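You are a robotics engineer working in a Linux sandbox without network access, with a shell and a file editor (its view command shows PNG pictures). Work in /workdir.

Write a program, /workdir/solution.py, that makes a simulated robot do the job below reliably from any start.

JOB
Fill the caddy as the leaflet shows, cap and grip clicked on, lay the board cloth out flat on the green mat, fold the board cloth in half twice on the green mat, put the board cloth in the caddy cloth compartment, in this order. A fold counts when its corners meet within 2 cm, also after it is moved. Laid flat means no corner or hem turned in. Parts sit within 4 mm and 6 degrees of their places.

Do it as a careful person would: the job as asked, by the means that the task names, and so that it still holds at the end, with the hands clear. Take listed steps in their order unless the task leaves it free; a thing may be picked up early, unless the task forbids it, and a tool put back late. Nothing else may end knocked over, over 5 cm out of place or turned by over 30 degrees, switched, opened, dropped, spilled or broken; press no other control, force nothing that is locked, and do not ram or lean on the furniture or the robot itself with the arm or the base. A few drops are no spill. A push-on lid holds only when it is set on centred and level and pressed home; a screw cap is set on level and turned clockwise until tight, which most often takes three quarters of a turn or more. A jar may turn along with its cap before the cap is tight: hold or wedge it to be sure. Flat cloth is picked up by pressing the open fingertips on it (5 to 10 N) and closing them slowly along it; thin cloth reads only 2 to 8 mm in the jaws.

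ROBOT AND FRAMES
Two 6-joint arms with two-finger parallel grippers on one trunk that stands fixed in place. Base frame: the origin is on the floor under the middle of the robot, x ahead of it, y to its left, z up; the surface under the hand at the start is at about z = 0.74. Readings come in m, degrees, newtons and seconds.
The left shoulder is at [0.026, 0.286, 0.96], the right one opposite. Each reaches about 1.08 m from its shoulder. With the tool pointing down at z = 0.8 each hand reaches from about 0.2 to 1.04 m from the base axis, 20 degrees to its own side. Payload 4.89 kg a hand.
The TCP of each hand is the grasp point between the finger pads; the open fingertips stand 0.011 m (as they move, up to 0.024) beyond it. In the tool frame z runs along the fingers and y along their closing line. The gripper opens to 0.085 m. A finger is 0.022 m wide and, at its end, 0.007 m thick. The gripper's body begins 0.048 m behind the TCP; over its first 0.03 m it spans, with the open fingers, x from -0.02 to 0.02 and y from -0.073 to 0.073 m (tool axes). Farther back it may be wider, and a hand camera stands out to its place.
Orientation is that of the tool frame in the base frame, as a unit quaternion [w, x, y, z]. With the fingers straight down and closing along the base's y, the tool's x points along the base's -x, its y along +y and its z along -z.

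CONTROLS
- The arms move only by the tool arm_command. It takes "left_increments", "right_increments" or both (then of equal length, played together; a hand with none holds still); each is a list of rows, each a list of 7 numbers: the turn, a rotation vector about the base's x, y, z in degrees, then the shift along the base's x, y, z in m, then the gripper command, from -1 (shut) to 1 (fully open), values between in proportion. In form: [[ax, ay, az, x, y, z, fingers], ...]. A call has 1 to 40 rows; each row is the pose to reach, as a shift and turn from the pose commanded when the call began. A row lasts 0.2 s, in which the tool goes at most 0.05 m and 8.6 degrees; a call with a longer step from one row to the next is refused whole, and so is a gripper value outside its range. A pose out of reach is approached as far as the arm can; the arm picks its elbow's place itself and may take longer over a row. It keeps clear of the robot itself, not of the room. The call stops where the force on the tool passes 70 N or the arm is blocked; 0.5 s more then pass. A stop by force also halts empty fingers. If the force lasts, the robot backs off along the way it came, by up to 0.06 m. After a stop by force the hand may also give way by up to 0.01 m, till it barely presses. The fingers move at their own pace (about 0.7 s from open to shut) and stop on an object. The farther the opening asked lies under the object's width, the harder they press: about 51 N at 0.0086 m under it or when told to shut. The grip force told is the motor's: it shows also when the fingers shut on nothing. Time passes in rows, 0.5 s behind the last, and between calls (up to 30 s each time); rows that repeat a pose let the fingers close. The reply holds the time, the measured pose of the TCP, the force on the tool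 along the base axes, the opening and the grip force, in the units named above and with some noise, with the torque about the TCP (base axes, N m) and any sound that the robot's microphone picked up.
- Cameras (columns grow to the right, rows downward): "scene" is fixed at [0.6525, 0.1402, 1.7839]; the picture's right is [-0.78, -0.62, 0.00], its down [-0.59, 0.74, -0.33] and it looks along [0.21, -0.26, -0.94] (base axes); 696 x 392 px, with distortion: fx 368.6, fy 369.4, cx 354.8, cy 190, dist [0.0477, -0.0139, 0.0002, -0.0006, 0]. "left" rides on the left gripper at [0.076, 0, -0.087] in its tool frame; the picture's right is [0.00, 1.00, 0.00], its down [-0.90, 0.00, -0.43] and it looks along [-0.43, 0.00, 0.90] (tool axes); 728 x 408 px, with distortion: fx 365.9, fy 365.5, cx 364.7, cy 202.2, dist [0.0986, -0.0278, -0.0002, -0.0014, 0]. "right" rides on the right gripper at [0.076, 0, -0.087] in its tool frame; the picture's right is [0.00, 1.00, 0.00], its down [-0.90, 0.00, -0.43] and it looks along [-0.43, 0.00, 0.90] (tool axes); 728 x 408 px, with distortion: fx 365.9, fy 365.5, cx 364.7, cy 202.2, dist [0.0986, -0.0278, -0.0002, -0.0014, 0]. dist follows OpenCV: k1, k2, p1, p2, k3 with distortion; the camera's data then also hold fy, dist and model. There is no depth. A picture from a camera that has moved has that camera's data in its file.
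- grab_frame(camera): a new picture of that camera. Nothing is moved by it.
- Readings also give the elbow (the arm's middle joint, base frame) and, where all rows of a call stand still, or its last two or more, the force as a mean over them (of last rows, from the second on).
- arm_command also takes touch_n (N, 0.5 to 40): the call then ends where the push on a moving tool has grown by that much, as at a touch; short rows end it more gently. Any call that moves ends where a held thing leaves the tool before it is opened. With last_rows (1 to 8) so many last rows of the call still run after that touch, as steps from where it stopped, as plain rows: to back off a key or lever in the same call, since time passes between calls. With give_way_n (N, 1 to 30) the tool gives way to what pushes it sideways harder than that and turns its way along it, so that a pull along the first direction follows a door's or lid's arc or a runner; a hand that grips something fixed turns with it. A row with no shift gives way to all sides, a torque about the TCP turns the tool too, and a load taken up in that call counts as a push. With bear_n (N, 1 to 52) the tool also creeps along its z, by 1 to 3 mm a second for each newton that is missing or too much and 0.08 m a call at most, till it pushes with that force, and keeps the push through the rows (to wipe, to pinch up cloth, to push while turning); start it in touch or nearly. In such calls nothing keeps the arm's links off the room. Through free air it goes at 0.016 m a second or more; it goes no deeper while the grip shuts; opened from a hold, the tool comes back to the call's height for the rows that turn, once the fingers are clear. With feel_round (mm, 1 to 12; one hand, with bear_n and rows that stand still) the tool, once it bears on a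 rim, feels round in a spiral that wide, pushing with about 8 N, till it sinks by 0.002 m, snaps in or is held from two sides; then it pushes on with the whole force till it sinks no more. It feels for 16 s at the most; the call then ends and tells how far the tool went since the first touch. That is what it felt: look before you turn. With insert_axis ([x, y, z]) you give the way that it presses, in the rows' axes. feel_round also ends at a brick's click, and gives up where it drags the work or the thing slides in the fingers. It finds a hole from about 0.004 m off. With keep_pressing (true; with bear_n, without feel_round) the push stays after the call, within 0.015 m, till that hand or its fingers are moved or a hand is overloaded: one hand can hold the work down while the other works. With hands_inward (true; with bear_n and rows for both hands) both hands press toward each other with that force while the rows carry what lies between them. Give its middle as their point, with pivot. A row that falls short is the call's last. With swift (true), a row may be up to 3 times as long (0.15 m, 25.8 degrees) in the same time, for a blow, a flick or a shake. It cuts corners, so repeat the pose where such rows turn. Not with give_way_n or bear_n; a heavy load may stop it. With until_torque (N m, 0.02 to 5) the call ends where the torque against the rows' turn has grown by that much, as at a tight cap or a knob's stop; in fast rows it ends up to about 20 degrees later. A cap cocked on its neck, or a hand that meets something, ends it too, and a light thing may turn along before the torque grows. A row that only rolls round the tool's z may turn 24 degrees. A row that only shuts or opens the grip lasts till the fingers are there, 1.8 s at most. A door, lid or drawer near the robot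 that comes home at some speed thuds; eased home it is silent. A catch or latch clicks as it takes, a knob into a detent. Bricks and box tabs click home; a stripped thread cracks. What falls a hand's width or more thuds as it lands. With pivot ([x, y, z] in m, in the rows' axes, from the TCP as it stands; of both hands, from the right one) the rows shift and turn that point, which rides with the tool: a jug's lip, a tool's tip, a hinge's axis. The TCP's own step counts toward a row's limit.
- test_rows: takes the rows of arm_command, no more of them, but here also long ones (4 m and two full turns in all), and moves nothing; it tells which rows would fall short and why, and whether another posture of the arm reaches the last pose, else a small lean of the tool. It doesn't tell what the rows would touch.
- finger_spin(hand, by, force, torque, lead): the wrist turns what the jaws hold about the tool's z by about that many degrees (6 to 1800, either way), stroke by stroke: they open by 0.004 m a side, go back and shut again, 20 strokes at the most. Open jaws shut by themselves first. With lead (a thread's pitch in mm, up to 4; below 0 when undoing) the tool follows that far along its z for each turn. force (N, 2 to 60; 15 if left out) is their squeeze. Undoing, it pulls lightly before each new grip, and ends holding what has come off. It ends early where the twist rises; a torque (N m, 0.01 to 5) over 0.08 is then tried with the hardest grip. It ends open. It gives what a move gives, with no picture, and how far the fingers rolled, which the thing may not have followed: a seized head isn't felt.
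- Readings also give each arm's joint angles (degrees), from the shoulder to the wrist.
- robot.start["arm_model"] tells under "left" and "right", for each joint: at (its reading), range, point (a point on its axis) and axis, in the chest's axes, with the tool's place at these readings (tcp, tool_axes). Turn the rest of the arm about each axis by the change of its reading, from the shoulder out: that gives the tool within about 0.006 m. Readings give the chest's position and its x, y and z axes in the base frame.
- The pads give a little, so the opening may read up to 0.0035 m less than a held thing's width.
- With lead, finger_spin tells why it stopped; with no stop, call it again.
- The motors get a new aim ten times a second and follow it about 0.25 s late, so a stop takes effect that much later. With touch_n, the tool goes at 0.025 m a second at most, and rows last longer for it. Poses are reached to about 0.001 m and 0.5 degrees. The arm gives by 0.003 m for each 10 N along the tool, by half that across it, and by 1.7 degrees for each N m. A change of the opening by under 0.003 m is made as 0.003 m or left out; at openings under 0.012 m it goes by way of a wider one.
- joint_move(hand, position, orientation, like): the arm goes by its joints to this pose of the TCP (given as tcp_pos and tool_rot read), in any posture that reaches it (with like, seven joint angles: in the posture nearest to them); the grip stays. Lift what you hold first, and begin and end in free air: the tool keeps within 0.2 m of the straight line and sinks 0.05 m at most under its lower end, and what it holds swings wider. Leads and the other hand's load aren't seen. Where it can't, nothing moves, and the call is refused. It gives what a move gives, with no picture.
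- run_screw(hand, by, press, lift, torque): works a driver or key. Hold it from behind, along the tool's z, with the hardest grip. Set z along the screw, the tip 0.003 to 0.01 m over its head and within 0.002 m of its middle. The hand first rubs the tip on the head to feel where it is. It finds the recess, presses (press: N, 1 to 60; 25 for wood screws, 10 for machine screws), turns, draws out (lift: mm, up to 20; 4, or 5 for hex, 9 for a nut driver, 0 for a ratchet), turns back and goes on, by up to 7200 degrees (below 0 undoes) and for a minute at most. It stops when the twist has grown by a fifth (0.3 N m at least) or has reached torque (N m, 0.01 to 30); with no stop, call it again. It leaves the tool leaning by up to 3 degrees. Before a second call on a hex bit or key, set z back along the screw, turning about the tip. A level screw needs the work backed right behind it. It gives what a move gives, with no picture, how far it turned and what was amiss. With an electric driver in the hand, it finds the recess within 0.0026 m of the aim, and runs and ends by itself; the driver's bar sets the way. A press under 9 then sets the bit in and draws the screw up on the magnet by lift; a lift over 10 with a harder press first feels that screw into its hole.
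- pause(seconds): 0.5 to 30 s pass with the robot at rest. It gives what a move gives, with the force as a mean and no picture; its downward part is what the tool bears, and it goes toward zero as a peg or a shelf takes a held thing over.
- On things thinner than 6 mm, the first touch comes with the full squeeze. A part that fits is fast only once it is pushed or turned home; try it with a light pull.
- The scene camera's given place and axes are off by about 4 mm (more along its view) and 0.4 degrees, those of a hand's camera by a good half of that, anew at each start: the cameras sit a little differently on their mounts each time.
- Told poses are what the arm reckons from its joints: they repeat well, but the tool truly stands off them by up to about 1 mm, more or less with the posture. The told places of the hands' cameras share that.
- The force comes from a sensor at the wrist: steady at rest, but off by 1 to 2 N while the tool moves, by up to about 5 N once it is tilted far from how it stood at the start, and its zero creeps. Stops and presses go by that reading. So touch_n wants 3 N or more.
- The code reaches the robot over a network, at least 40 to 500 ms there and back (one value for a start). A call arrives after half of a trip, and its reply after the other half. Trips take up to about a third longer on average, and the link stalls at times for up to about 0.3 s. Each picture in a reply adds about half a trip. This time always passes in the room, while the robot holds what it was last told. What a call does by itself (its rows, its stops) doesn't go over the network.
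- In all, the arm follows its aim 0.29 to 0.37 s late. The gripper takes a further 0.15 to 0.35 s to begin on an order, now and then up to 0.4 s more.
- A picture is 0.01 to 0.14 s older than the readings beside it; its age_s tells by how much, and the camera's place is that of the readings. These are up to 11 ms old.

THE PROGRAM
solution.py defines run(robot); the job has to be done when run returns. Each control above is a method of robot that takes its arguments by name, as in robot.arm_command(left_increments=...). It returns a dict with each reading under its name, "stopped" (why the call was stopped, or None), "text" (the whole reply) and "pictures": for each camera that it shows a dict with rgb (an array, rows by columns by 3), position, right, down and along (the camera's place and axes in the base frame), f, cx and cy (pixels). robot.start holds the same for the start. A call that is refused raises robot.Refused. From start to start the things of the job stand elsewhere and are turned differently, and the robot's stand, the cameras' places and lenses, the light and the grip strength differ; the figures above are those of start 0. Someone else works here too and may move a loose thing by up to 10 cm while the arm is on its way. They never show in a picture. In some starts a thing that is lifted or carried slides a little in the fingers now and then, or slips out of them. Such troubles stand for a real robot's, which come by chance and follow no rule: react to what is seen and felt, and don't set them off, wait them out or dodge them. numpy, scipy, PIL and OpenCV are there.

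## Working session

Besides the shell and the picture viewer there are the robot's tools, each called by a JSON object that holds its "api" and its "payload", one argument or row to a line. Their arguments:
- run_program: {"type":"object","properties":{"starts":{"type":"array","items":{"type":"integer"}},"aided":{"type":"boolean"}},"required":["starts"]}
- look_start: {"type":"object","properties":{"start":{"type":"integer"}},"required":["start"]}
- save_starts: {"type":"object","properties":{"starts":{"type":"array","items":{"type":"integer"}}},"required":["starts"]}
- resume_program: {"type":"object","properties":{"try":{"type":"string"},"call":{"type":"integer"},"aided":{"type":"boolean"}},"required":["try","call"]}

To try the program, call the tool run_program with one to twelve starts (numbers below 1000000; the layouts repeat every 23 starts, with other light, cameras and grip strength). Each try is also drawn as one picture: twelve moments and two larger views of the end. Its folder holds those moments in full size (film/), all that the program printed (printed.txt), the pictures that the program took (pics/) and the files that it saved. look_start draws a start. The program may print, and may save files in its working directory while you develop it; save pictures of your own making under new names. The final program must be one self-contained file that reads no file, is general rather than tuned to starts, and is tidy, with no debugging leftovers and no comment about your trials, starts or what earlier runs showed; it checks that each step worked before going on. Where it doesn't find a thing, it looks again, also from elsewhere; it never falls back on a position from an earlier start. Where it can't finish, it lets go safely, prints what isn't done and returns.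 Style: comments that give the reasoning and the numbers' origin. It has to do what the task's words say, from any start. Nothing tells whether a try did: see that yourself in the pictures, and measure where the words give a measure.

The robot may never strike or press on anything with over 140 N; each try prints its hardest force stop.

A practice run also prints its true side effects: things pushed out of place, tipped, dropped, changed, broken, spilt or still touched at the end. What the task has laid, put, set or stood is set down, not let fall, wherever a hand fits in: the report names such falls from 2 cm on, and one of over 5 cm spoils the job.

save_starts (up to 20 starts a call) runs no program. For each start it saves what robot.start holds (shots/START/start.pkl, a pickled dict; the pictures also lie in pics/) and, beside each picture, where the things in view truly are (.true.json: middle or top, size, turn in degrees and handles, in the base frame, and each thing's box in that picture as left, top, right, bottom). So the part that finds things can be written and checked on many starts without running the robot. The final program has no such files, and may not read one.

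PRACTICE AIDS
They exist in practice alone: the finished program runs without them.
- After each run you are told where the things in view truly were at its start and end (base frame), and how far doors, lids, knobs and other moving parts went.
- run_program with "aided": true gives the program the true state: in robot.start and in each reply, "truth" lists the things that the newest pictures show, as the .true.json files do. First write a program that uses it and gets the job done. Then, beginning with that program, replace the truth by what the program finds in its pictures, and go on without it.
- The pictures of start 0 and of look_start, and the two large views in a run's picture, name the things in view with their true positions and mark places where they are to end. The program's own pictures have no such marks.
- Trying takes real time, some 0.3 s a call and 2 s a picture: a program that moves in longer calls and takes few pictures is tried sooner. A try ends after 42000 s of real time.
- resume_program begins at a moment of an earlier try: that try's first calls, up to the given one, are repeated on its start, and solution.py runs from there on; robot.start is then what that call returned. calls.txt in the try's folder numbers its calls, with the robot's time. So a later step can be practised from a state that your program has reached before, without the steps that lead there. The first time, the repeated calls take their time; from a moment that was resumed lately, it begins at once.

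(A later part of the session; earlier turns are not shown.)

```bash
cd /workdir; cat src/f_cloth.py | head -520
```

```text
# ---------------------------------------------------------------- spreading, folding, stowing

BITE = 0.04     # the opening with which the cloth is pinched
NEAT = 0.0165   # a fold's corners have to meet within 0.02, and are measured to about 0.003
PATIENCE = 10000    # seconds after which no further attempt is begun
PATIENCE = CAP or PATIENCE  #DBG


def tips(xyz, R, gap=0.):
    """The pose that has the middle between the fingertips at this point."""
    return np.array(xyz, float) - tip(gap) * R[:, 2], R


def hovering(xy, R, gap, distance=0.14):
    """From where the fingers come down on a spot: along their own axis, which keeps the two arms apart."""
    return tips(at(xy, MAT_Z) - distance * R[:, 2], R, gap)


class Pair:
    """The hands as one body: for each, its fingertips' place from their middle and its orientation."""

    def __init__(self, hands):
        self.hands = hands

    @classmethod
    def abreast(cls, width, spin, lean):
        return cls({hand: (np.array([0, -SIDE[hand] * width / 2, 0]), tool(SIDE[hand] * spin, lean))
                    for hand in HANDS})

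    def poses(self, x, y, z, tilt=0., spin=0.):
        """The hands' poses, with the fingers tilted forward by at least that, and more for reach."""
        for more in range(0, 40, 2):
            swing = ry(-tilt - more) @ rz(spin)
            poses = {hand: tips([x, y, z] + swing @ place, swing @ R) for hand, (place, R) in self.hands.items()}
            if all(posture(hand, *pose)[0] < MAX_STRETCH for hand, pose in poses.items()):
                break
        if more: dbg('   more tilt', x, y, z, tilt, more)  #DBG
        return poses

    def ways(self, stops):
        poses = [self.poses(*stop) for stop in stops]
        return {hand: [pose[hand] for pose in poses] for hand in self.hands}


class Cloth:
    def __init__(self, arms, eyes, kit):
        self.arms, self.eyes, self.kit = arms, eyes, kit
        self.seen = None    # its latest outline
        self.tried = []     # where corners were pinched
        self.leeway = 0.    # how much less neat a fold may be than in the first attempts
        self.zero = 0.      # what the force sensors read just before the fingers touched down

    @property
    def y(self):
        return self.eyes.mat.p[1]

    # ---- looking

    def park(self, hand):
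        if norm(self.arms.pos(hand) - PARK[hand][0]) > 0.01:
            self.arms.gap[hand] = OPEN
            self.arms.travel(hand, PARK[hand])

    def calibrate(self):
        """Three views of the mat's edges tell how the left camera sits on its mount."""
        self.park(RIGHT)
        self.eyes.find_mat()
        pictures = self.eyes.around(LEFT, self.eyes.mat.p, 0.42, (90, 0, -90))
        self.eyes.mat = fit(self.eyes.mat, pictures, STANDING, reaches=(12, 8, 5, 3, 2.5), calibrate=True)
        dbg('mat', self.eyes.mat.p, self.eyes.mat.yaw, self.eyes.mat.match, self.eyes.mounts[LEFT])  #DBG

    def view(self, target, distance):
        """The hand that is nearer to the target, and its picture from above; the other keeps out of the way."""
        hand, other = (LEFT, RIGHT) if target[1] > min(self.y - 0.12, -0.07) else (RIGHT, LEFT)
        self.park(other)
        self.arms.gap[hand] = OPEN
        return hand, self.eyes.look(hand, at(target, TABLE), SIDE[hand] * 90, distance)

    def whereabouts(self):
        plan = Plan([TABLE_EDGE - 0.05, self.y - 0.7], [1.15, self.y + 0.8], 0.004)
        for y in (0.2, -0.1, -0.4, 0.5):
            _, picture = self.view([0.8, self.y + y], 0.52)
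            for patch in plan.patches(plan.votes([picture], 'orange', MAT_Z) > 0.5, 0.004, 0.01):
                return patch.mean(0)
        raise Trouble('the cloth is nowhere to be seen')

    def look(self, target, distance, z=MAT_Z + 0.001):
        """Get the cloth's whole outline. Returns the hand that saw it."""
        for _ in range(5):
            hand, picture = self.view(target, distance)
            plan = Plan(np.subtract(target[:2], 0.3), np.add(target[:2], 0.3), 0.001)
            mask = plan.votes([picture], 'orange', z) > 0.5
            mask = cv2.morphologyEx(np.uint8(mask), cv2.MORPH_CLOSE, plan.disc(0.002))
            if mask.sum() * plan.cell ** 2 < 0.004:
                target = self.whereabouts()
                continue
            self.seen = Outline(plan, mask)
            self.audit(picture, plan, z)  #DBG
            shown = cv2.erode(picture.sample(plan.where(picture, z), picture.free), plan.disc(0.003), borderValue=0)
            if plan.read(shown, self.seen.xy).all():
                return hand
            target, distance = self.seen.middle, min(distance + 0.06, 0.58)
        raise Trouble('the cloth cannot be seen as a whole')

    def truth(self, tag, camera=None):  #DBG
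        if camera and self.arms.robot.start.get('truth'): self.arms.picture(camera)  #DBG
        for t in self.arms.truth or ():  #DBG
            if t['name'] == 'board cloth':  #DBG
                C = np.array(t['own_corners']); self.C = C; d = sorted(norm(a - b) for i, a in enumerate(C) for b in C[:i])  #DBG
                dbg('TRUE', tag, '%.0f' % self.arms.last['time'], C.round(3).tolist(), 'open', t['lies_open'], 'top', t['top_z'], 'pairs', (np.array(d) * 1000).round().astype(int).tolist())  #DBG
                return d  #DBG

    def audit(self, picture, plan, z):  #DBG
        o = self.seen; self.C = np.zeros((0, 3)); self.truth('look')  #DBG
        dbg('  seen area %.4f' % o.area, 'quad', o.quad.round(3).tolist(), 'sides', (o.sides * 1000).round().astype(int), 'missing', (o.missing * 1000).round().astype(int))  #DBG
        im = np.clip(picture.sample(plan.where(picture, z))[::-1, ::-1, ::-1] * 190, 0, 255).astype(np.uint8).copy()  #DBG
        px = lambda q: (int(len(im[0]) - 1 - (q[1] - plan.low[1]) / plan.cell), int(len(im) - 1 - (q[0] - plan.low[0]) / plan.cell))  #DBG
        for k, q in enumerate(self.C): cv2.circle(im, px(q), 5, (255, 0, 0), -1)  #DBG
        cv2.imwrite('t%03d.png' % _N[0], im)  #DBG

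    # ---- the hands' moves

    def fingertips(self, hand):
        return self.arms.pos(hand) + tip(0) * self.arms.rot(hand)[:, 2]

    def orientation(self, hand, places, spins, leans, gap):
        """The orientation nearest to the first spin and lean in which the hand gets to all the places."""
        options = [(abs(spin - spins[0]) + 0.7 * abs(lean - leans[0]), tool(spin, lean))
                   for spin in spins for lean in leans]
        obstacles = self.eyes.obstacles()
        for _, R in sorted(options, key=lambda option: option[0]):
            p = np.array([pose[0] for xy in places for pose in (tips(at(xy, TABLE), R, gap), hovering(xy, R, gap))])
            Rs = np.tile(R, (len(p), 1, 1))
            if in_reach(hand, p, Rs).all() and clearance(hand, p, Rs, gap, obstacles).min() > 0.006:
                return R
        return None

    def touch(self, spots, gap, over=0.016, distance=0.14):
        """Set the fingertips down on these spots: for each hand a place and an orientation."""
        arms = self.arms
        if any(R is None for _, R in spots.values()):
            raise Spoilt
        arms.gap.update({hand: gap for hand in spots})
        if not arms.go({hand: [hovering(xy, R, gap, distance), tips(at(xy, MAT_Z + over), R, gap)]
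                        for hand, (xy, R) in spots.items()}, hold=3):
            raise Spoilt
        self.zero = float(np.clip(max(arms.force(hand)[2] for hand in spots), -2, 3))
        for hand, (xy, R) in spots.items():
            arms.move(hand, tips(at(xy, TABLE - 0.005), R, gap), touch_n=4)

    def pressing(self, force):
        return dict(bear_n=force + self.zero, insert_axis=DOWN)

    def holding(self, hand):
        """The jaws read 0 when they are empty, 0.002 on a single ridge of cloth and 0.008 on a wad."""
        return 0.001 < self.arms.opening(hand) < 0.012

    def pinch(self, hands, thickness=0.0045):
        """Close slowly while pressing on the cloth, which rises in a ridge between the fingers."""
        for rows, force in ((5, 8), (3, 4)):    # weak jaws stick on the mat until the push is eased
            self.arms.grip({hand: 0 for hand in hands}, rows=rows, hold=2, **self.pressing(force))
            dbg('  pinched', [(h, self.fingertips(h).round(4).tolist(), self.arms.opening(h)) for h in hands])  #DBG
            if max(map(self.arms.opening, hands)) < thickness:
                break
        if not all(map(self.holding, hands)):
            raise Spoilt

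    def carry(self, ways, **options):
        arms = self.arms
        done = arms.go(ways, **options)
        for _ in range(3):      # a wad that gives in the jaws stops the move too
            if 'left the tool' in (arms.last['stopped'] or '') and all(map(self.holding, ways)):
                done = arms.send(arms.rest)
        if not done or not all(map(self.holding, ways)):
            dbg('LOST', [self.arms.opening(h) for h in ways], self.arms.last['stopped'])  #DBG
            raise Spoilt

    def let_go(self, gap, back):
        """Open, draw the fingers out of the cloth that way, and rise."""
        arms = self.arms
        arms.grip({hand: gap for hand in back}, rows=2)
        arms.go({hand: [(arms.pos(hand) + back[hand], None), (arms.pos(hand) + back[hand] + 0.1 * UP, None)]
                 for hand in back}, step=0.025)

    def along_fingers(self):
        return {hand: -0.04 * self.arms.rot(hand)[:, 2] for hand in HANDS}

    def rise(self, *hands):
        arms = self.arms
        arms.go({hand: [(arms.pos(hand) + by, None) for by in ([0, 0, 0.04], [-0.02, 0, 0.13])] for hand in hands})

    def settle(self):
        """After a mishap: lay on the table whatever the hands still hold, and let go."""
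        arms = self.arms
        held = [hand for hand in HANDS if self.holding(hand)]
        keeper = [hand for hand in held if self.fingertips(hand)[2] > 0.765][:1]
        for hand in HANDS:
            if hand not in keeper and norm(arms.pos(hand) - PARK[hand][0]) > 0.01:
                self.let_go(0.03, {hand: 0.01 * UP})
                self.park(hand)
        try:
            for hand in keeper:
                self.trail(hand)
        except Spoilt:      # that hand lost it too
            self.let_go(0.03, {hand: 0.01 * UP for hand in keeper})

    # ---- spreading

    def corner_grip(self, hand, corner, depth):
        """Leaning back a little, the fingers press with their inner edge, where the corner is wide enough."""
        xy = corner.xy + depth * corner.into
        R = self.orientation(hand, [xy], [bearing(corner.into)], (-4, -10, -16, -22, 6, 14, 22), BITE)
        return None if R is None or xy[0] < TABLE_EDGE + 0.03 else (xy, R)

    def take_corner(self, corners):
        """Pinch the first of these corners that is in reach and was not just tried. Returns it and the hand."""
        corners = sorted(corners, key=lambda corner: any(norm(corner.xy - xy) < 0.02 for xy in self.tried[-2:]))
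        for corner, hand in itertools.product([*corners, *self.seen.spots()], HANDS):
            grips = [self.corner_grip(hand, corner, depth) for depth in (0.022, 0.035)]
            if None not in grips:
                break
        else:
            raise Trouble('the cloth is out of reach')
        self.tried.append(corner.xy)
        self.park(RIGHT if hand == LEFT else LEFT)
        for xy, R in grips:
            self.touch({hand: (xy, R)}, BITE, over=0.06)
            try:
                self.pinch([hand])
                self.carry({hand: tips(at(xy, TABLE + 0.04), R)}, step=0.015, hold=1)
                return corner, hand
            except Spoilt:
                self.let_go(BITE, {hand: 0.01 * UP})
        raise Spoilt

    def open_out(self):
        """Draw a corner at one side away from the heap's long axis: its pleats open like a fan."""
        seen = self.seen
        middle, along = rectangle(seen.xy)
        home = np.array([0.78, self.y])

        def outward(corner):
            return heading(along + 90) * np.sign((corner.xy - middle) @ heading(along + 90))

        def worth(corner):
            return ((corner.xy - middle + 0.3 * (home - middle)) @ outward(corner)
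                    - 0.3 * abs((corner.xy - middle) @ heading(along)) - 0.0012 * max(corner.angle - 105, 0))

        corner, hand = self.take_corner(sorted(seen.corners(), key=worth, reverse=True))
        start = corner.xy
        end = np.clip(start + 0.24 * unit(outward(corner) + 9 * (home - start)), home - [0.1, 0.1], home + [0.1, 0.3])
        dbg('OPEN OUT', hand, start, end)  #DBG
        spins = bearing(start - end) + np.array([0, 30, -30, 60, -60, 90, -90, 135, -135, 180])
        R = self.orientation(hand, [end], spins, (0, 10, -10, 20, -20, 30), 0)
        if R is None:
            raise Spoilt
        self.carry({hand: [tips(at(end, TABLE + 0.03), R), tips(at(end, MAT_Z + 0.008), R)]}, step=0.025)
        self.let_go(0.05, {hand: 0.02 * UP})
        return (seen.middle + end) / 2

    def trail(self, hand):
        """Let it hang at full length (its diagonal is 0.41), and lay it down in a line.

        What touches down first hung lowest, so that end of the line is a true corner. The left hand
        lays it aslant, with that end where it reaches best.
        """
        arms = self.arms
        start, end = ([0.88, 0.38], [0.67, 0.02]) if hand == LEFT else ([0.88, self.y], [0.66, self.y + 0.05])
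        alone = Pair({hand: (np.zeros(3), tool())})
        p = arms.pos(hand)
        above = at(p + 0.05 * unit(BASE[hand] - p), max(p[2], 0.98))    # the reach is shorter up there
        self.carry({hand: [(above, None), alone.poses(*start, 1.18, 35)[hand]]}, step=0.03, hold=5)
        self.carry(alone.ways([(*start, 1.14, 35), (*end, 0.765, 10)]), step=0.025)
        self.let_go(0.05, {hand: 0.02 * UP})
        return np.add(start, end) / 2

    def shake_out(self):
        """Hang it from an outlying corner; from a true one, that leaves it with nothing but pleats."""
        middle = self.seen.xy.mean(0)
        _, hand = self.take_corner(sorted(self.seen.corners(), key=lambda corner: (
            -norm(corner.xy - middle) - 0.5 * (corner.xy - middle) @ heading(60))))
        dbg('SHAKE OUT', hand)  #DBG
        return self.trail(hand)

    def end_grips(self):
        """Grips on two opposite corners: only those can lie so far apart."""
        pairs = [(a, b) for a, b in itertools.permutations(self.seen.corners(), 2)
                 if norm(a.xy - b.xy) > 0.355 and a.xy[1] - b.xy[1] > 0.15]
        for ends in sorted(pairs, key=lambda ends: -norm(ends[0].xy - ends[1].xy)):
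            grips = {hand: self.corner_grip(hand, corner, 0.028) for hand, corner in zip(HANDS, ends)}
            if None not in grips.values():
                return grips

    def hem_grip(self, hand, stretch, inward):
        """A grip near the start of this stretch of border that raises a ridge along it."""
        for k in range(18, 80, 4):
            along = unit(stretch[k + 40] - stretch[k - 8])
            across = inward * np.array([-along[1], along[0]])
            xy = stretch[k] + (0.008 + BITE / 2) * across
            # Both fingers have to be on the cloth with their whole width.
            edges = [xy + side * (BITE / 2 + 0.002) * across - FINGER * along for side in (-1, 1)]
            if min(map(self.seen.depth, edges)) > 0.004:
                R = self.orientation(hand, [xy], bearing(along) + np.array([0, 12, -12, 24, -24]),
                                     (12, 6, 18, 0, 24, -6, -12, -18), BITE)
                return None if R is None else (xy, R)

    def hem_grips(self):
        """Grips on both ends of a hem, if one is to be seen that the hands reach."""
        if self.seen.area < 0.031:
            return None     # a heap's border is all folds
        # What hung free in the last lay is now on the far side.
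        hems = [hem for hem in self.seen.hems() if hem[0] < 3.5 and hem[1][:, 0].min() > TABLE_EDGE + 0.04]
        for _, stretch in sorted(hems, key=lambda hem: hem[0] - 6 * hem[1][:, 0].mean()):
            ends = sorted([(stretch, 1), (stretch[::-1], -1)], key=lambda end: -end[0][0, 1])
            grips = {hand: self.hem_grip(hand, *end) for hand, end in zip(HANDS, ends)}
            dbg('hem %.1f' % _, [e[0][0].round(3).tolist() for e in ends], [g is not None for g in grips.values()])  #DBG
            # One behind the other, the hands would be in each other's way.
            if None not in grips.values() and grips[LEFT][0][1] - grips[RIGHT][0][1] > 0.07:
                return grips

    def stretch(self):
        """Draw the hands apart until the held edge is taut; returns a width that is just slack."""
        arms = self.arms

        def pull():
            return (arms.force(RIGHT)[1] - arms.force(LEFT)[1]) / 2

        slack = pull()
        for _ in range(30):
            width = self.fingertips(LEFT)[1] - self.fingertips(RIGHT)[1]
            if pull() - slack > 3.5 or width > 0.38:
                break
            self.carry({hand: (arms.pos(hand) - [0, SIDE[hand] * 0.004, 0], None) for hand in HANDS}, hold=2)
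        dbg('  stretched', width, pull() - slack, [arms.opening(h) for h in HANDS])  #DBG
        return width - 0.006

    def hang_and_lay(self, grips):
        """Lift the cloth with both hands, stretch it, and lay it toward the robot.

        Dragged on, it unrolls what is tucked under at its far end. A held hem is let go beyond
        the table's edge, where it falls open.
        """
        arms = self.arms
        self.touch(grips, BITE, over=0.035)
        self.pinch(HANDS)
        width = norm(self.fingertips(LEFT) - self.fingertips(RIGHT))
        self.carry({hand: (arms.pos(hand) + 0.06 * UP, None) for hand in HANDS}, step=0.015, hold=1)
        self.carry(Pair.abreast(width - 0.015, 90, 15).poses(0.8, max(self.y, 0.06), 1.07, 15), step=0.03, hold=3)
        width = self.stretch()
        pair, y = Pair.abreast(width, 90, 15), max(self.y, width / 2 - 0.11)    # the right hand keeps off the caddy
        self.truth('hanging', 'scene')  #DBG
        self.carry(pair.ways([(0.98, y, 1.05, 45)]), step=0.03, hold=3, ease=True)
        self.carry(pair.ways([(0.93, y, 0.98, 45), (0.82, y, 0.86, 45), (0.67, y, 0.775, 40)]), step=0.025, hold=1)
        # Only a sheet that lies open, or did so before, has weight enough on the table to stay there.
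        plan = Plan([0.7, y - 0.25], [1.05, y + 0.25], 0.003)
        area = plan.votes([self.eyes.snap('scene')], 'orange', MAT_Z).sum() * plan.cell ** 2
        dbg('  lying %.4f' % area)  #DBG
        if area > 0.055 or (self.seen.area > 0.062 and 0.22 < width < 0.28):
            self.carry(pair.ways([(TABLE_EDGE - 0.04, y, 0.75, 45)]), step=0.025, hold=1)
        self.let_go(0.03, self.along_fingers())

    def draw_onto_mat(self, force):
        """Press lightly on its far corners, and draw it along until the near hem is on the mat.

        Leaning fingers press with their rear edge, which takes the cloth along; flat tips slide on it.
        Then they glide on over the corners' tips, which may have curled up.
        """
        arms, seen, spots, shifts = self.arms, self.seen, {}, {}
        depth, width = 0.011, 0.02
        for hand, corner in ((LEFT, FAR_LEFT), (RIGHT, FAR_RIGHT)):
            start = seen.inside(corner, depth, width)
            end = np.array([0.964 - depth, self.y - SIDE[hand] * (seen.sides[2] / 2 + 0.001 - width)])
            R = self.orientation(hand, [start, end + [FINGER + depth - 0.004, 0]],
                                 SIDE[hand] * np.array([15, 0]), range(30, 46, 3), 0)
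            spots[hand], shifts[hand] = (start + [FINGER, 0], R), at(end - start, 0)
        self.touch(spots, 0)
        arms.go({hand: [(arms.pos(hand) + share * shifts[hand], None) for share in (0, 0, 1)] for hand in HANDS},
                step=0.008, hold=2, **self.pressing(force))
        self.truth('drawn', 'scene')  #DBG
        arms.go({hand: [(arms.pos(hand) + [out * (depth - 0.006), -SIDE[hand] * out * (width - 0.006), up], None)
                        for out, up in ((0, 0.0045), (0, 0.0045), (1, 0.0045), (1, 0))]
                 for hand in HANDS}, step=0.006, hold=2)
        self.rise(*HANDS)

    def iron(self, corner):
        """Flatten a kinked corner: drawn inward, a tip that is bent down unrolls; then it is pressed."""
        arms, quad = self.arms, self.seen.quad
        hand, other = (LEFT, RIGHT) if corner in (NEAR_LEFT, FAR_LEFT) else (RIGHT, LEFT)
        out = unit(quad[corner] - quad.mean(0))
        xy = quad[corner] - 0.024 * out + [FINGER, 0]
        self.park(other)
        self.touch({hand: (xy, self.orientation(hand, [xy + 0.015 * out], [0], range(30, 46, 3), 0))}, 0, over=0.025)
        stops = [(-0.008, 0), (-0.008, 0.004), (-0.008, 0.004), (0.006, 0.004), (0.006, 0), (0.006, 0), (0.013, 0)]
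        arms.move(hand, *[(arms.pos(hand) + at(by * out, up), None) for by, up in stops], step=0.004, hold=2)
        self.rise(hand)

    def on_mat(self):
        return self.eyes.on_mat(np.c_[self.seen.quad, np.full(4, MAT_Z)], 0).all()

    def spread(self):
        """Make the move that its outline calls for, until it lies on the mat as a full square."""
        self.look(self.whereabouts() if self.seen is None else [0.78, self.y], 0.45)
        lays, force, ironed, near_misses = 0, 3, False, 0
        while self.arms.last['time'] < PATIENCE:
            seen, target = self.seen, np.array([0.78, self.y])
            # Blur and a tip's droop take up to 0.007 off a corner, and a hem waves by as much.
            slack = np.interp(near_misses, [6, 14], [0, 0.0025])
            whole, sharp = abs(seen.sides - CLOTH) < 0.009, seen.missing < 0.007 + slack
            # The near corners will be hidden by the first fold, which turns a kinked one in.
            sharp[:2] = seen.missing[:2] < (0.0065 + slack if ironed else 0.0042)
            lies_open = whole.all() and seen.dent < 0.0075 and self.on_mat()
            if lies_open and sharp.all():
                return
            near_misses += lies_open
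            try:
                if lies_open and not ironed and seen.missing.max() < 0.013:
                    ironed = True
                    dbg('IRON', np.flatnonzero(~sharp))  #DBG
                    for corner in np.flatnonzero(~sharp):
                        self.iron(corner)
                elif whole[2] and sharp[2:].all() and seen.quad[2:, 0].max() < 0.87 and seen.area > 0.055:
                    dbg('DRAW')  #DBG
                    force, ironed = min(force + 2, 9), False    # the fingers may have slid on it the time before
                    self.draw_onto_mat(force)
                elif grips := lays < 5 and (self.hem_grips() or self.end_grips()):
                    lays += 1 if seen.area > 0.06 else 0.5
                    dbg('HANG', norm(grips[LEFT][0] - grips[RIGHT][0]))  #DBG
                    self.hang_and_lay(grips)
                elif not self.tried and seen.middle[1] > self.y:
                    target = seen.middle
                    target = self.open_out()
                else:
                    lays, target = 0, seen.middle
                    target = self.shake_out()
            except Spoilt:
                dbg('spoilt')  #DBG
                self.settle()
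            self.look(target, 0.52)
        raise Trouble('no attempt has come out neat')

    # ---- folding

    def lay(self, pair, y, length, end, spin):
        """Lay what hangs double from the hands onto the mat, toward the robot.

        Its corners flare by up to 50 mm, and those that point ahead would be turned under.
        So they first brush a long way over the mat, until they all trail.
        """
        touch = MAT_Z + length
        self.carry(pair.poses(0.97, y, touch + 0.03, 45, spin), step=0.02, hold=3, ease=True)
        self.truth('turned' if spin else 'hung', 'scene')  #DBG
        self.carry(pair.ways([(x, y, z, 45, spin) for x, z in [
            (0.97, touch - 0.005), (0.94, touch - 0.017), (end + 0.11, touch - 0.034), (end + 0.07, touch - 0.06),
            (end + 0.03, 0.777), (end, 0.76 if spin else 0.753)]]), step=0.015, hold=1)
        self.truth('laid' if spin else 'laid1', 'scene')  #DBG

    def fold_once(self):
        """Lift it by both ends of its middle line, so that it hangs double, and lay it down."""
        quad, y = self.seen.quad, self.y
        ends = {LEFT: quad[[NEAR_LEFT, FAR_LEFT]].mean(0), RIGHT: quad[[NEAR_RIGHT, FAR_RIGHT]].mean(0)}
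        across = unit(ends[LEFT] - ends[RIGHT])
        spots = {hand: ends[hand] + SIDE[hand] * 0.02 * across for hand in HANDS}
        lean = next(lean for lean in range(10, 40, 2) if in_reach(RIGHT, *tips(at(spots[RIGHT], 0.9), tool(90, lean))))
        self.touch({hand: (spots[hand], tool(bearing(SIDE[hand] * across), lean)) for hand in HANDS}, BITE)
        self.pinch(HANDS)
        pair = Pair.abreast(norm(self.fingertips(LEFT) - self.fingertips(RIGHT)), 90, lean)
        self.carry(pair.ways([(quad[:, 0].mean() + 0.02, y, 0.85), (0.87, y, 0.9)]), step=0.02)
        self.lay(pair, y, 0.14, 0.7, 0)
        self.let_go(0.025, self.along_fingers())
        self.look([0.77, y], 0.42)
        dbg('FOLD1', np.round(self.truth('fold1') or [], 3)[:2])  #DBG
        whole = abs(self.seen.sides - [CLOTH, 0.148] * 2) - self.leeway < [0.012, 0.007] * 2
        if not (whole.all() and self.seen.missing[2:].max() < 0.008 + self.leeway and self.on_mat()):
            raise Spoilt

    def bare_lower_hem(self, hem, out, R):
        """Push the upper layer back a little. Returns where the lower one ends, and how much of it shows."""
        arms = self.arms
        for push in (0.008, 0.01, 0.012, 0.015, 0.018, 0.022, None):   # it springs back by about half
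            arms.move(LEFT, (arms.pos(LEFT) + 0.012 * UP, None),
                      tips(at(hem + 0.003 * out, MAT_Z + 0.013), R, BITE), hold=2)
            hem, strip = bared_strip(self.eyes.snap(LEFT), hem, out)
            dbg('  strip', hem, strip, loud=LAB); self.truth('bared')  #DBG
            if 0.0038 < strip < 0.012:
                return hem, strip
            if push is None or strip >= 0.012:
                raise Spoilt
            self.touch({LEFT: (hem - (strip + 0.014 - FINGER) * out, R)}, BITE, distance=0.025)
            arms.shift(LEFT, at((strip - push) * out, 0), step=0.003, hold=1, **self.pressing(5))

    def pinch_hems(self, hem, out):
        """Fingers that press on two layers pinch only the upper one; a ridge in the lower one raises both."""
        arms, R = self.arms, tool(bearing(-out), -3)
        arms.gap[LEFT] = BITE
        arms.travel(LEFT, hovering(hem, R, BITE))
        hem, strip = self.bare_lower_hem(hem, out, R)
        edge, leaning = hem - min(0.0008 + strip / 2, 0.005) * out, tool(bearing(-out), -40)
        xy, z = edge + FINGER * heading(40)[0] * out, FINGER * heading(40)[1]
        arms.move(LEFT, tips(at(xy, MAT_Z + z + 0.008), leaning, BITE), hold=1)
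        arms.move(LEFT, tips(at(xy, TABLE + z - 0.005), leaning, BITE), touch_n=4)
        self.pinch([LEFT], 0.0055)
        dbg('  ridge', arms.opening(LEFT), loud=LAB); self.truth('ridge', LEFT)  #DBG
        arms.shift(LEFT, 0.005 * UP, step=0.003)
        arms.grip({LEFT: 0.03}, rows=2)
        # The ridge stays standing, and is taken anew with the hand upright, out of the other one's way.
        inside = hem - (strip + 0.012) * out
        arms.move(LEFT, (arms.pos(LEFT) + 0.015 * UP, None), tips(at(inside, MAT_Z + 0.022), R, 0.03),
                  tips(at(inside, MAT_Z + 0.0055), R, 0.01), step=0.01, hold=1)
        arms.grip({LEFT: 0}, rows=4, hold=2)
        dbg('  regrip', arms.opening(LEFT), arms.force(LEFT), loud=LAB); self.truth('regrip', LEFT)  #DBG
        if arms.opening(LEFT) < 0.0033 - self.leeway / 4:    # a ridge of both layers reads 0.0035 or more
            raise Spoilt

    def fold_again(self):
        """Lift it by both ends of its short middle line, turn it, and lay it down."""
        arms, quad = self.arms, self.seen.quad
        middle, out = quad.mean(0), unit(quad[2:].mean(0) - quad[:2].mean(0))
        crease, R = self.seen.crossing(middle, -out), tool(bearing(out), 25)
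        self.pinch_hems(self.seen.crossing(middle, out), out)
        gap = arms.gap[RIGHT] = 0.036
```

```bash
cd /workdir; cat src/f_cloth.py | tail -n +521; python3 dev/final.py; wc -l solution.py; rm -rf dev/src_132; cp -r src dev/src_132; cp solution.py dev/final_132.py
```

```text
        # The right hand comes in low, because its wrist would meet the left one on the way down.
        arms.travel(RIGHT, hovering(crease - 0.05 * out - [0, 0.1], R, gap),
                    hovering(crease - 0.02 * out, R, gap, 0.05))
        self.touch({RIGHT: (crease + 0.021 * out, R)}, gap, over=0.02, distance=0.035)
        self.pinch([RIGHT])
        self.truth('pinched', LEFT)  #DBG
        ends = {hand: self.fingertips(hand) for hand in HANDS}
        middle, back = (ends[LEFT] + ends[RIGHT]) / 2, rz(-bearing(out))
        pair = Pair({hand: (back @ (ends[hand] - middle) + [SIDE[hand] * 0.001, 0, 0], back @ arms.rot(hand))
                     for hand in HANDS})
        # As far right as the mat and the caddy allow, since the right arm has the longer way.
        y = np.clip(self.eyes.things['caddy'].p[1] + 0.37, self.y - 0.07, self.y + 0.07)
        self.carry(pair.poses(*middle[:2], 0.9, 0, bearing(out)), step=0.02, hold=2)
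        self.carry(pair.ways([(*(middle[:2] + share * ([0.88, y] - middle[:2])), 0.9, 15 * share, 90 * share)
                              for share in np.arange(1, 7) / 6]))
        self.lay(pair, y, 0.135, 0.69, 90)
        self.let_go(0.025, {hand: 0.04 * unit([-1, 0, 1]) for hand in HANDS})
        self.tag = 'FOLD2'  #DBG
        self.neaten([0.77, y])
        if not self.on_mat():
            raise Spoilt

    def inspect(self, target, floor, way):
        """Measure the corners of the twice folded cloth, which are on its far side (`way` 1) or near side (-1).

        Returns the hand that looked, the top corner, how far that falls short on the left, and how far
        any two corners are apart.
        """
        hand, mirror = self.look(target, 0.3, floor + 0.004), np.array([way, 1, 1])
        seen = self.seen
        tag = self.tag; d = self.truth(tag)  #DBG
        if seen.area > 0.0255 or (abs(seen.sides - 0.148) > 0.025).any():
            dbg(tag, 'gross')  #DBG
            raise Spoilt
        corner = at(seen.quad[FAR_LEFT if way > 0 else NEAR_LEFT], TABLE)
        above, beyond = (self.eyes.look(hand, corner + [way * out, out, 0], 90 + 45 * way, 0.3).mirrored(mirror)
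                         for out in (0.03, 0.12))
        # From beyond the corner the camera looks into the gaps between the layers.
        near, z = (corner * mirror)[:2], floor + 0.002
        top, outer = top_corner([above, beyond], near, z), outermost(beyond, near, z)
        # The bottom corner is hidden, but layers that have slid apart make the outline larger than
        # half the cloth and its rounded crease, by half as much.
        apart = max(norm(outer - top).max(), gape(beyond, outer[1]), 2 * (max(seen.spans(way)) - 0.151))
        dbg('VIEW', _N[0] - 1, hand, floor, corner)  #DBG
        dbg(tag, '%.0f' % self.arms.last['time'], 'est %.0f' % (1000 * apart), ((top - outer.max(0)) * 1000).round().astype(int), (1000 * np.array([*seen.spans(way), gape(beyond, outer[1])])).round().astype(int), 'true %.0f' % (1000 * d[-1]) if d else '', loud=LAB)  #DBG
        return hand, top * mirror, outer[:, 1].max() - top[1], apart

    def neaten(self, target):
        """Make sure that the corners meet. If the upper half lies askew, stroke it to the left.

        A stroke away from the spine would only draw the bottom layer back by as much.
        """
        arms = self.arms
        for strokes in range(3):
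            hand, top, short, apart = self.inspect(target, MAT_Z, 1)
            if apart < NEAT - 0.001 or short < 0.0065 or strokes == 2:
                break
            stroke = [0, min(short + 0.002, 0.016), 0]      # it springs back a little
            self.touch({hand: (top[:2] + [FINGER - 0.025, -0.025], tool(0, 20))}, 0, over=0.03, distance=0.1)
            arms.move(hand, arms.pose(hand), (arms.pos(hand) + stroke, None), step=0.003, hold=2, **self.pressing(3.5))
            self.rise(hand)
        if apart > NEAT + self.leeway:
            raise Spoilt

    # ---- stowing

    def spine(self, pair):
        """The middle of the folded cloth's near side in y, and for each hand its x there."""
        xs, ys = self.seen.quad[:2].T
        y = ys.mean() - 0.004
        return y, {hand: np.interp(y + place[1], ys, xs) for hand, (place, _) in pair.hands.items()}

    def pull_off_mat(self):
        """Pull the folded cloth along its diagonal, by the corner where both creases meet.

        Only there are all four layers tied together. One finger pushes against the corner's side
        while the other stands still on top, so that it rises in a ruck between them.
        """
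        arms, gap, roll = self.arms, BITE, 12
        xy, R = self.seen.inside(NEAR_RIGHT, 0.016, gap / 2 - 0.007), tool(0, 0, roll)
        self.park(LEFT)
        self.touch({RIGHT: (xy, R)}, gap, over=0.022)
        push = np.array([0, gap / 2 - 0.003, 0.002 + tip(0) - tip(gap) - gap / 2 * heading(roll)[1]])
        shares = np.minimum(np.arange(1, 12) / 8, 1)
        arms.send({RIGHT: [(arms.pos(RIGHT) + share * push, R) for share in shares]}, {RIGHT: gap * (1 - shares)})
        dbg('  scooped', [arms.opening(RIGHT)], arms.force(RIGHT), loud=LAB); self.truth('scooped', RIGHT)  #DBG
        way = (TABLE_EDGE - 0.02 - self.seen.quad[NEAR_RIGHT, 0]) * np.array([1, 0.92]) * self.holding(RIGHT)
        arms.move(RIGHT, *[(arms.pos(RIGHT) + at(share * way, up), R)
                           for share, up in ((0, 0.005), (1, 0.005), (1, 0.015))], step=0.012, hold=1)
        self.truth('pulled', RIGHT)  #DBG
        arms.grip({RIGHT: 0.05}, rows=2, hold=1)    # let go in the air, the ruck springs open
        self.rise(RIGHT)
        self.look(self.seen.middle + way, 0.3, MAT_Z + 0.004)
        self.truth('let'); dbg('  let', self.seen.quad[:2].ravel(), loud=LAB)  #DBG

    def slide_out(self):
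        """Press on it where it lies on the bare table, and draw it on.

        Its layers cling to each other (friction 0.45) better than to the table (0.23), so it
        slides as a whole. On the mat (0.65) it would be pulled apart.
        """
        arms, pair = self.arms, Pair.abreast(0.11, 90, 9)
        y, spine = self.spine(pair)
        arms.go(Pair.abreast(0.22, 90, 15).poses(0.63, y, 0.93))
        bare = self.eyes.mat.p[0] - MAT_HALF[0] - 0.006
        self.touch({hand: ([min(spine[hand] + 0.04, bare), y + place[1]], ry(-18) @ R)
                    for hand, (place, R) in pair.hands.items()}, 0, over=0.025)
        arms.go({hand: [(arms.pos(hand) - [share * min(spine[hand] - (TABLE_EDGE - 0.022), 0.04), 0, 0], None)
                        for share in (0, 0, 1)] for hand in HANDS}, step=0.008, hold=2, **self.pressing(7))
        dbg('  slid', np.array([*spine.values()]), [arms.force(h) for h in HANDS], loud=LAB)  #DBG
        self.rise(*HANDS)
        self.look([0.64, y], 0.3, MAT_Z + 0.004)
        self.truth('slid')  #DBG

    def pull_to_edge(self):
        """Bring the folded cloth's spine out over the table's edge, where a finger gets under it."""
        for _ in range(5):
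            spine = self.seen.quad[:2, 0].max()
            if spine < TABLE_EDGE - 0.011:
                return
            if spine > 0.63:
                self.pull_off_mat()
            else:
                self.slide_out()
        raise Spoilt

    def take_spine(self, pair):
        """Come at the overhanging spine from behind, raise it on the lower fingers, and close on all four layers."""
        arms, (y, spine) = self.arms, self.spine(pair)
        depth = min(0.008, TABLE_EDGE - 0.005 - max(spine.values()))

        def ways(*stops):
            return {hand: [pair.poses(spine[hand] + depth + ahead, y, z, tilt)[hand] for ahead, z, tilt in stops]
                    for hand in HANDS}

        dbg('  spine', np.array([*spine.values()]))  #DBG
        arms.gap.update({LEFT: 0.05, RIGHT: 0.05})
        arms.go(Pair.abreast(0.22, 90, 11).poses(0.56, y, 0.95, 40))
        arms.go(ways((-0.03, 0.8, 65), (-0.03, 0.745, 65), (0, 0.743, 65)), step=0.025, hold=1)
        for tilt in (63, 45, 68):   # the spine's round back can prop the jaws open, but not at every tilt
            arms.grip({LEFT: 0.014, RIGHT: 0.014}, rows=3, hold=1)
            arms.go(ways((0.006, 0.756, tilt)), step=0.01, hold=1)
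            arms.grip({LEFT: 0, RIGHT: 0}, rows=3, hold=4)
            if max(map(arms.opening, HANDS)) < 0.0055:
                break
            dbg('PROPPED', [arms.opening(h) for h in HANDS], loud=LAB)  #DBG
        self.truth('faces', LEFT)  #DBG
        dbg('  faces', [arms.opening(h) for h in HANDS], [arms.force(h) for h in HANDS])  #DBG
        if not all(map(self.holding, HANDS)):
            raise Spoilt
        self.carry(pair.ways([(0.59, y, 0.78, 35), (0.63, y, 0.85, 30), (0.68, y, 0.92, 20)]), step=0.02, hold=2)

    def stow(self):
        """Lift the folded cloth by its spine, and draw it over the caddy's near wall into the compartment.

        That way its corners trail; lowered from above, they would be turned under on the slippery floor.
        """
        self.pull_to_edge()
        self.tag = 'edge'  #DBG
        self.neaten(self.seen.middle)
        self.pull_to_edge()
        self.park(LEFT)
        self.kit.see_caddy()
        self.kit.park_caddy()
        self.park(RIGHT)
        pair = Pair.abreast(0.118, 90, 11)
        self.take_spine(pair)
        self.truth('taken', 'scene')  #DBG
        x, y = self.eyes.things['caddy'].place(COMPARTMENT)[:2] - [0, 0.003]
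        wall = x - 0.099
        self.carry(pair.poses(wall + 0.03, y, 0.93, 10), step=0.03, hold=2, ease=True)
        self.truth('over', LEFT)  #DBG
        self.carry(pair.ways([(wall + ahead, y, z, tilt) for ahead, z, tilt in [
            (-0.05, 0.93, 10), (-0.05, 0.88, 5), (-0.045, 0.8, 0), (0.015, 0.792, -15), (0.055, 0.76, -12),
            (0.105, 0.757, -2), (0.152, 0.757, 6)]]), step=0.013, hold=1)
        self.truth('dragged', LEFT)  #DBG
        # The far fingers stroke the spine down as they leave.
        self.arms.grip({LEFT: 0.018, RIGHT: 0.018}, rows=2)
        self.arms.go(pair.poses(wall + 0.172, y, 0.757, 12), step=0.006, hold=1)
        self.rise(*HANDS)
        self.tag = 'STOWED'  #DBG
        if self.inspect([x, y], TABLE + CADDY_FLOOR, -1)[3] > NEAT + self.leeway:
            raise Spoilt

    def put_away(self):
        """Spread, fold and stow it. A fold cannot be mended, so after any fault it is spread out anew."""
        self.calibrate()
        troubles = 0
        for attempt in itertools.count():
            self.leeway = np.interp(attempt, [6, 16], [0, 0.02 - NEAT])
            try:
                self.spread()
                dbg('FLAT %.0f' % self.arms.last['time'])  #DBG
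                self.fold_once()
                self.fold_again()
                self.stow()
                dbg('ACCEPTED')  #DBG
                if self.arms.last['time'] < LOOP: continue  #DBG
                print(f'The cloth is folded and stowed, at attempt {attempt + 1}.')
                return
            except Spoilt:
                dbg('SPOILT')  #DBG
                self.settle()
            except (Trouble, self.arms.robot.Refused) as trouble:
                troubles += 1
                if troubles > 3 or self.arms.last['time'] > PATIENCE:
                    raise
                print(f'Looking again, because {trouble}.')
                self.settle()
unused globals ['run']
unused methods []
unused attrs set()
2390 lines; long: []
2389 solution.py
```

```bash
cd /workdir; cat src/t_kit.py; dev/b.sh t_kit.py; ls tries 2>/dev/null | tail -30; ls
```

```text
def run(robot):
    arms = Arms(robot); eyes = Eyes(arms); kit = Kit(arms, eyes)
    try:
        eyes.survey(); kit.fill(); kit.park_caddy()
        print('DONE')
    except Trouble as e:
        print('TROUBLE', e)
    arms.move(RIGHT, PARK[RIGHT])
2503 ../solution.py
__pycache__
dev
pics
runs
shots
solution.py
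src
start0
```

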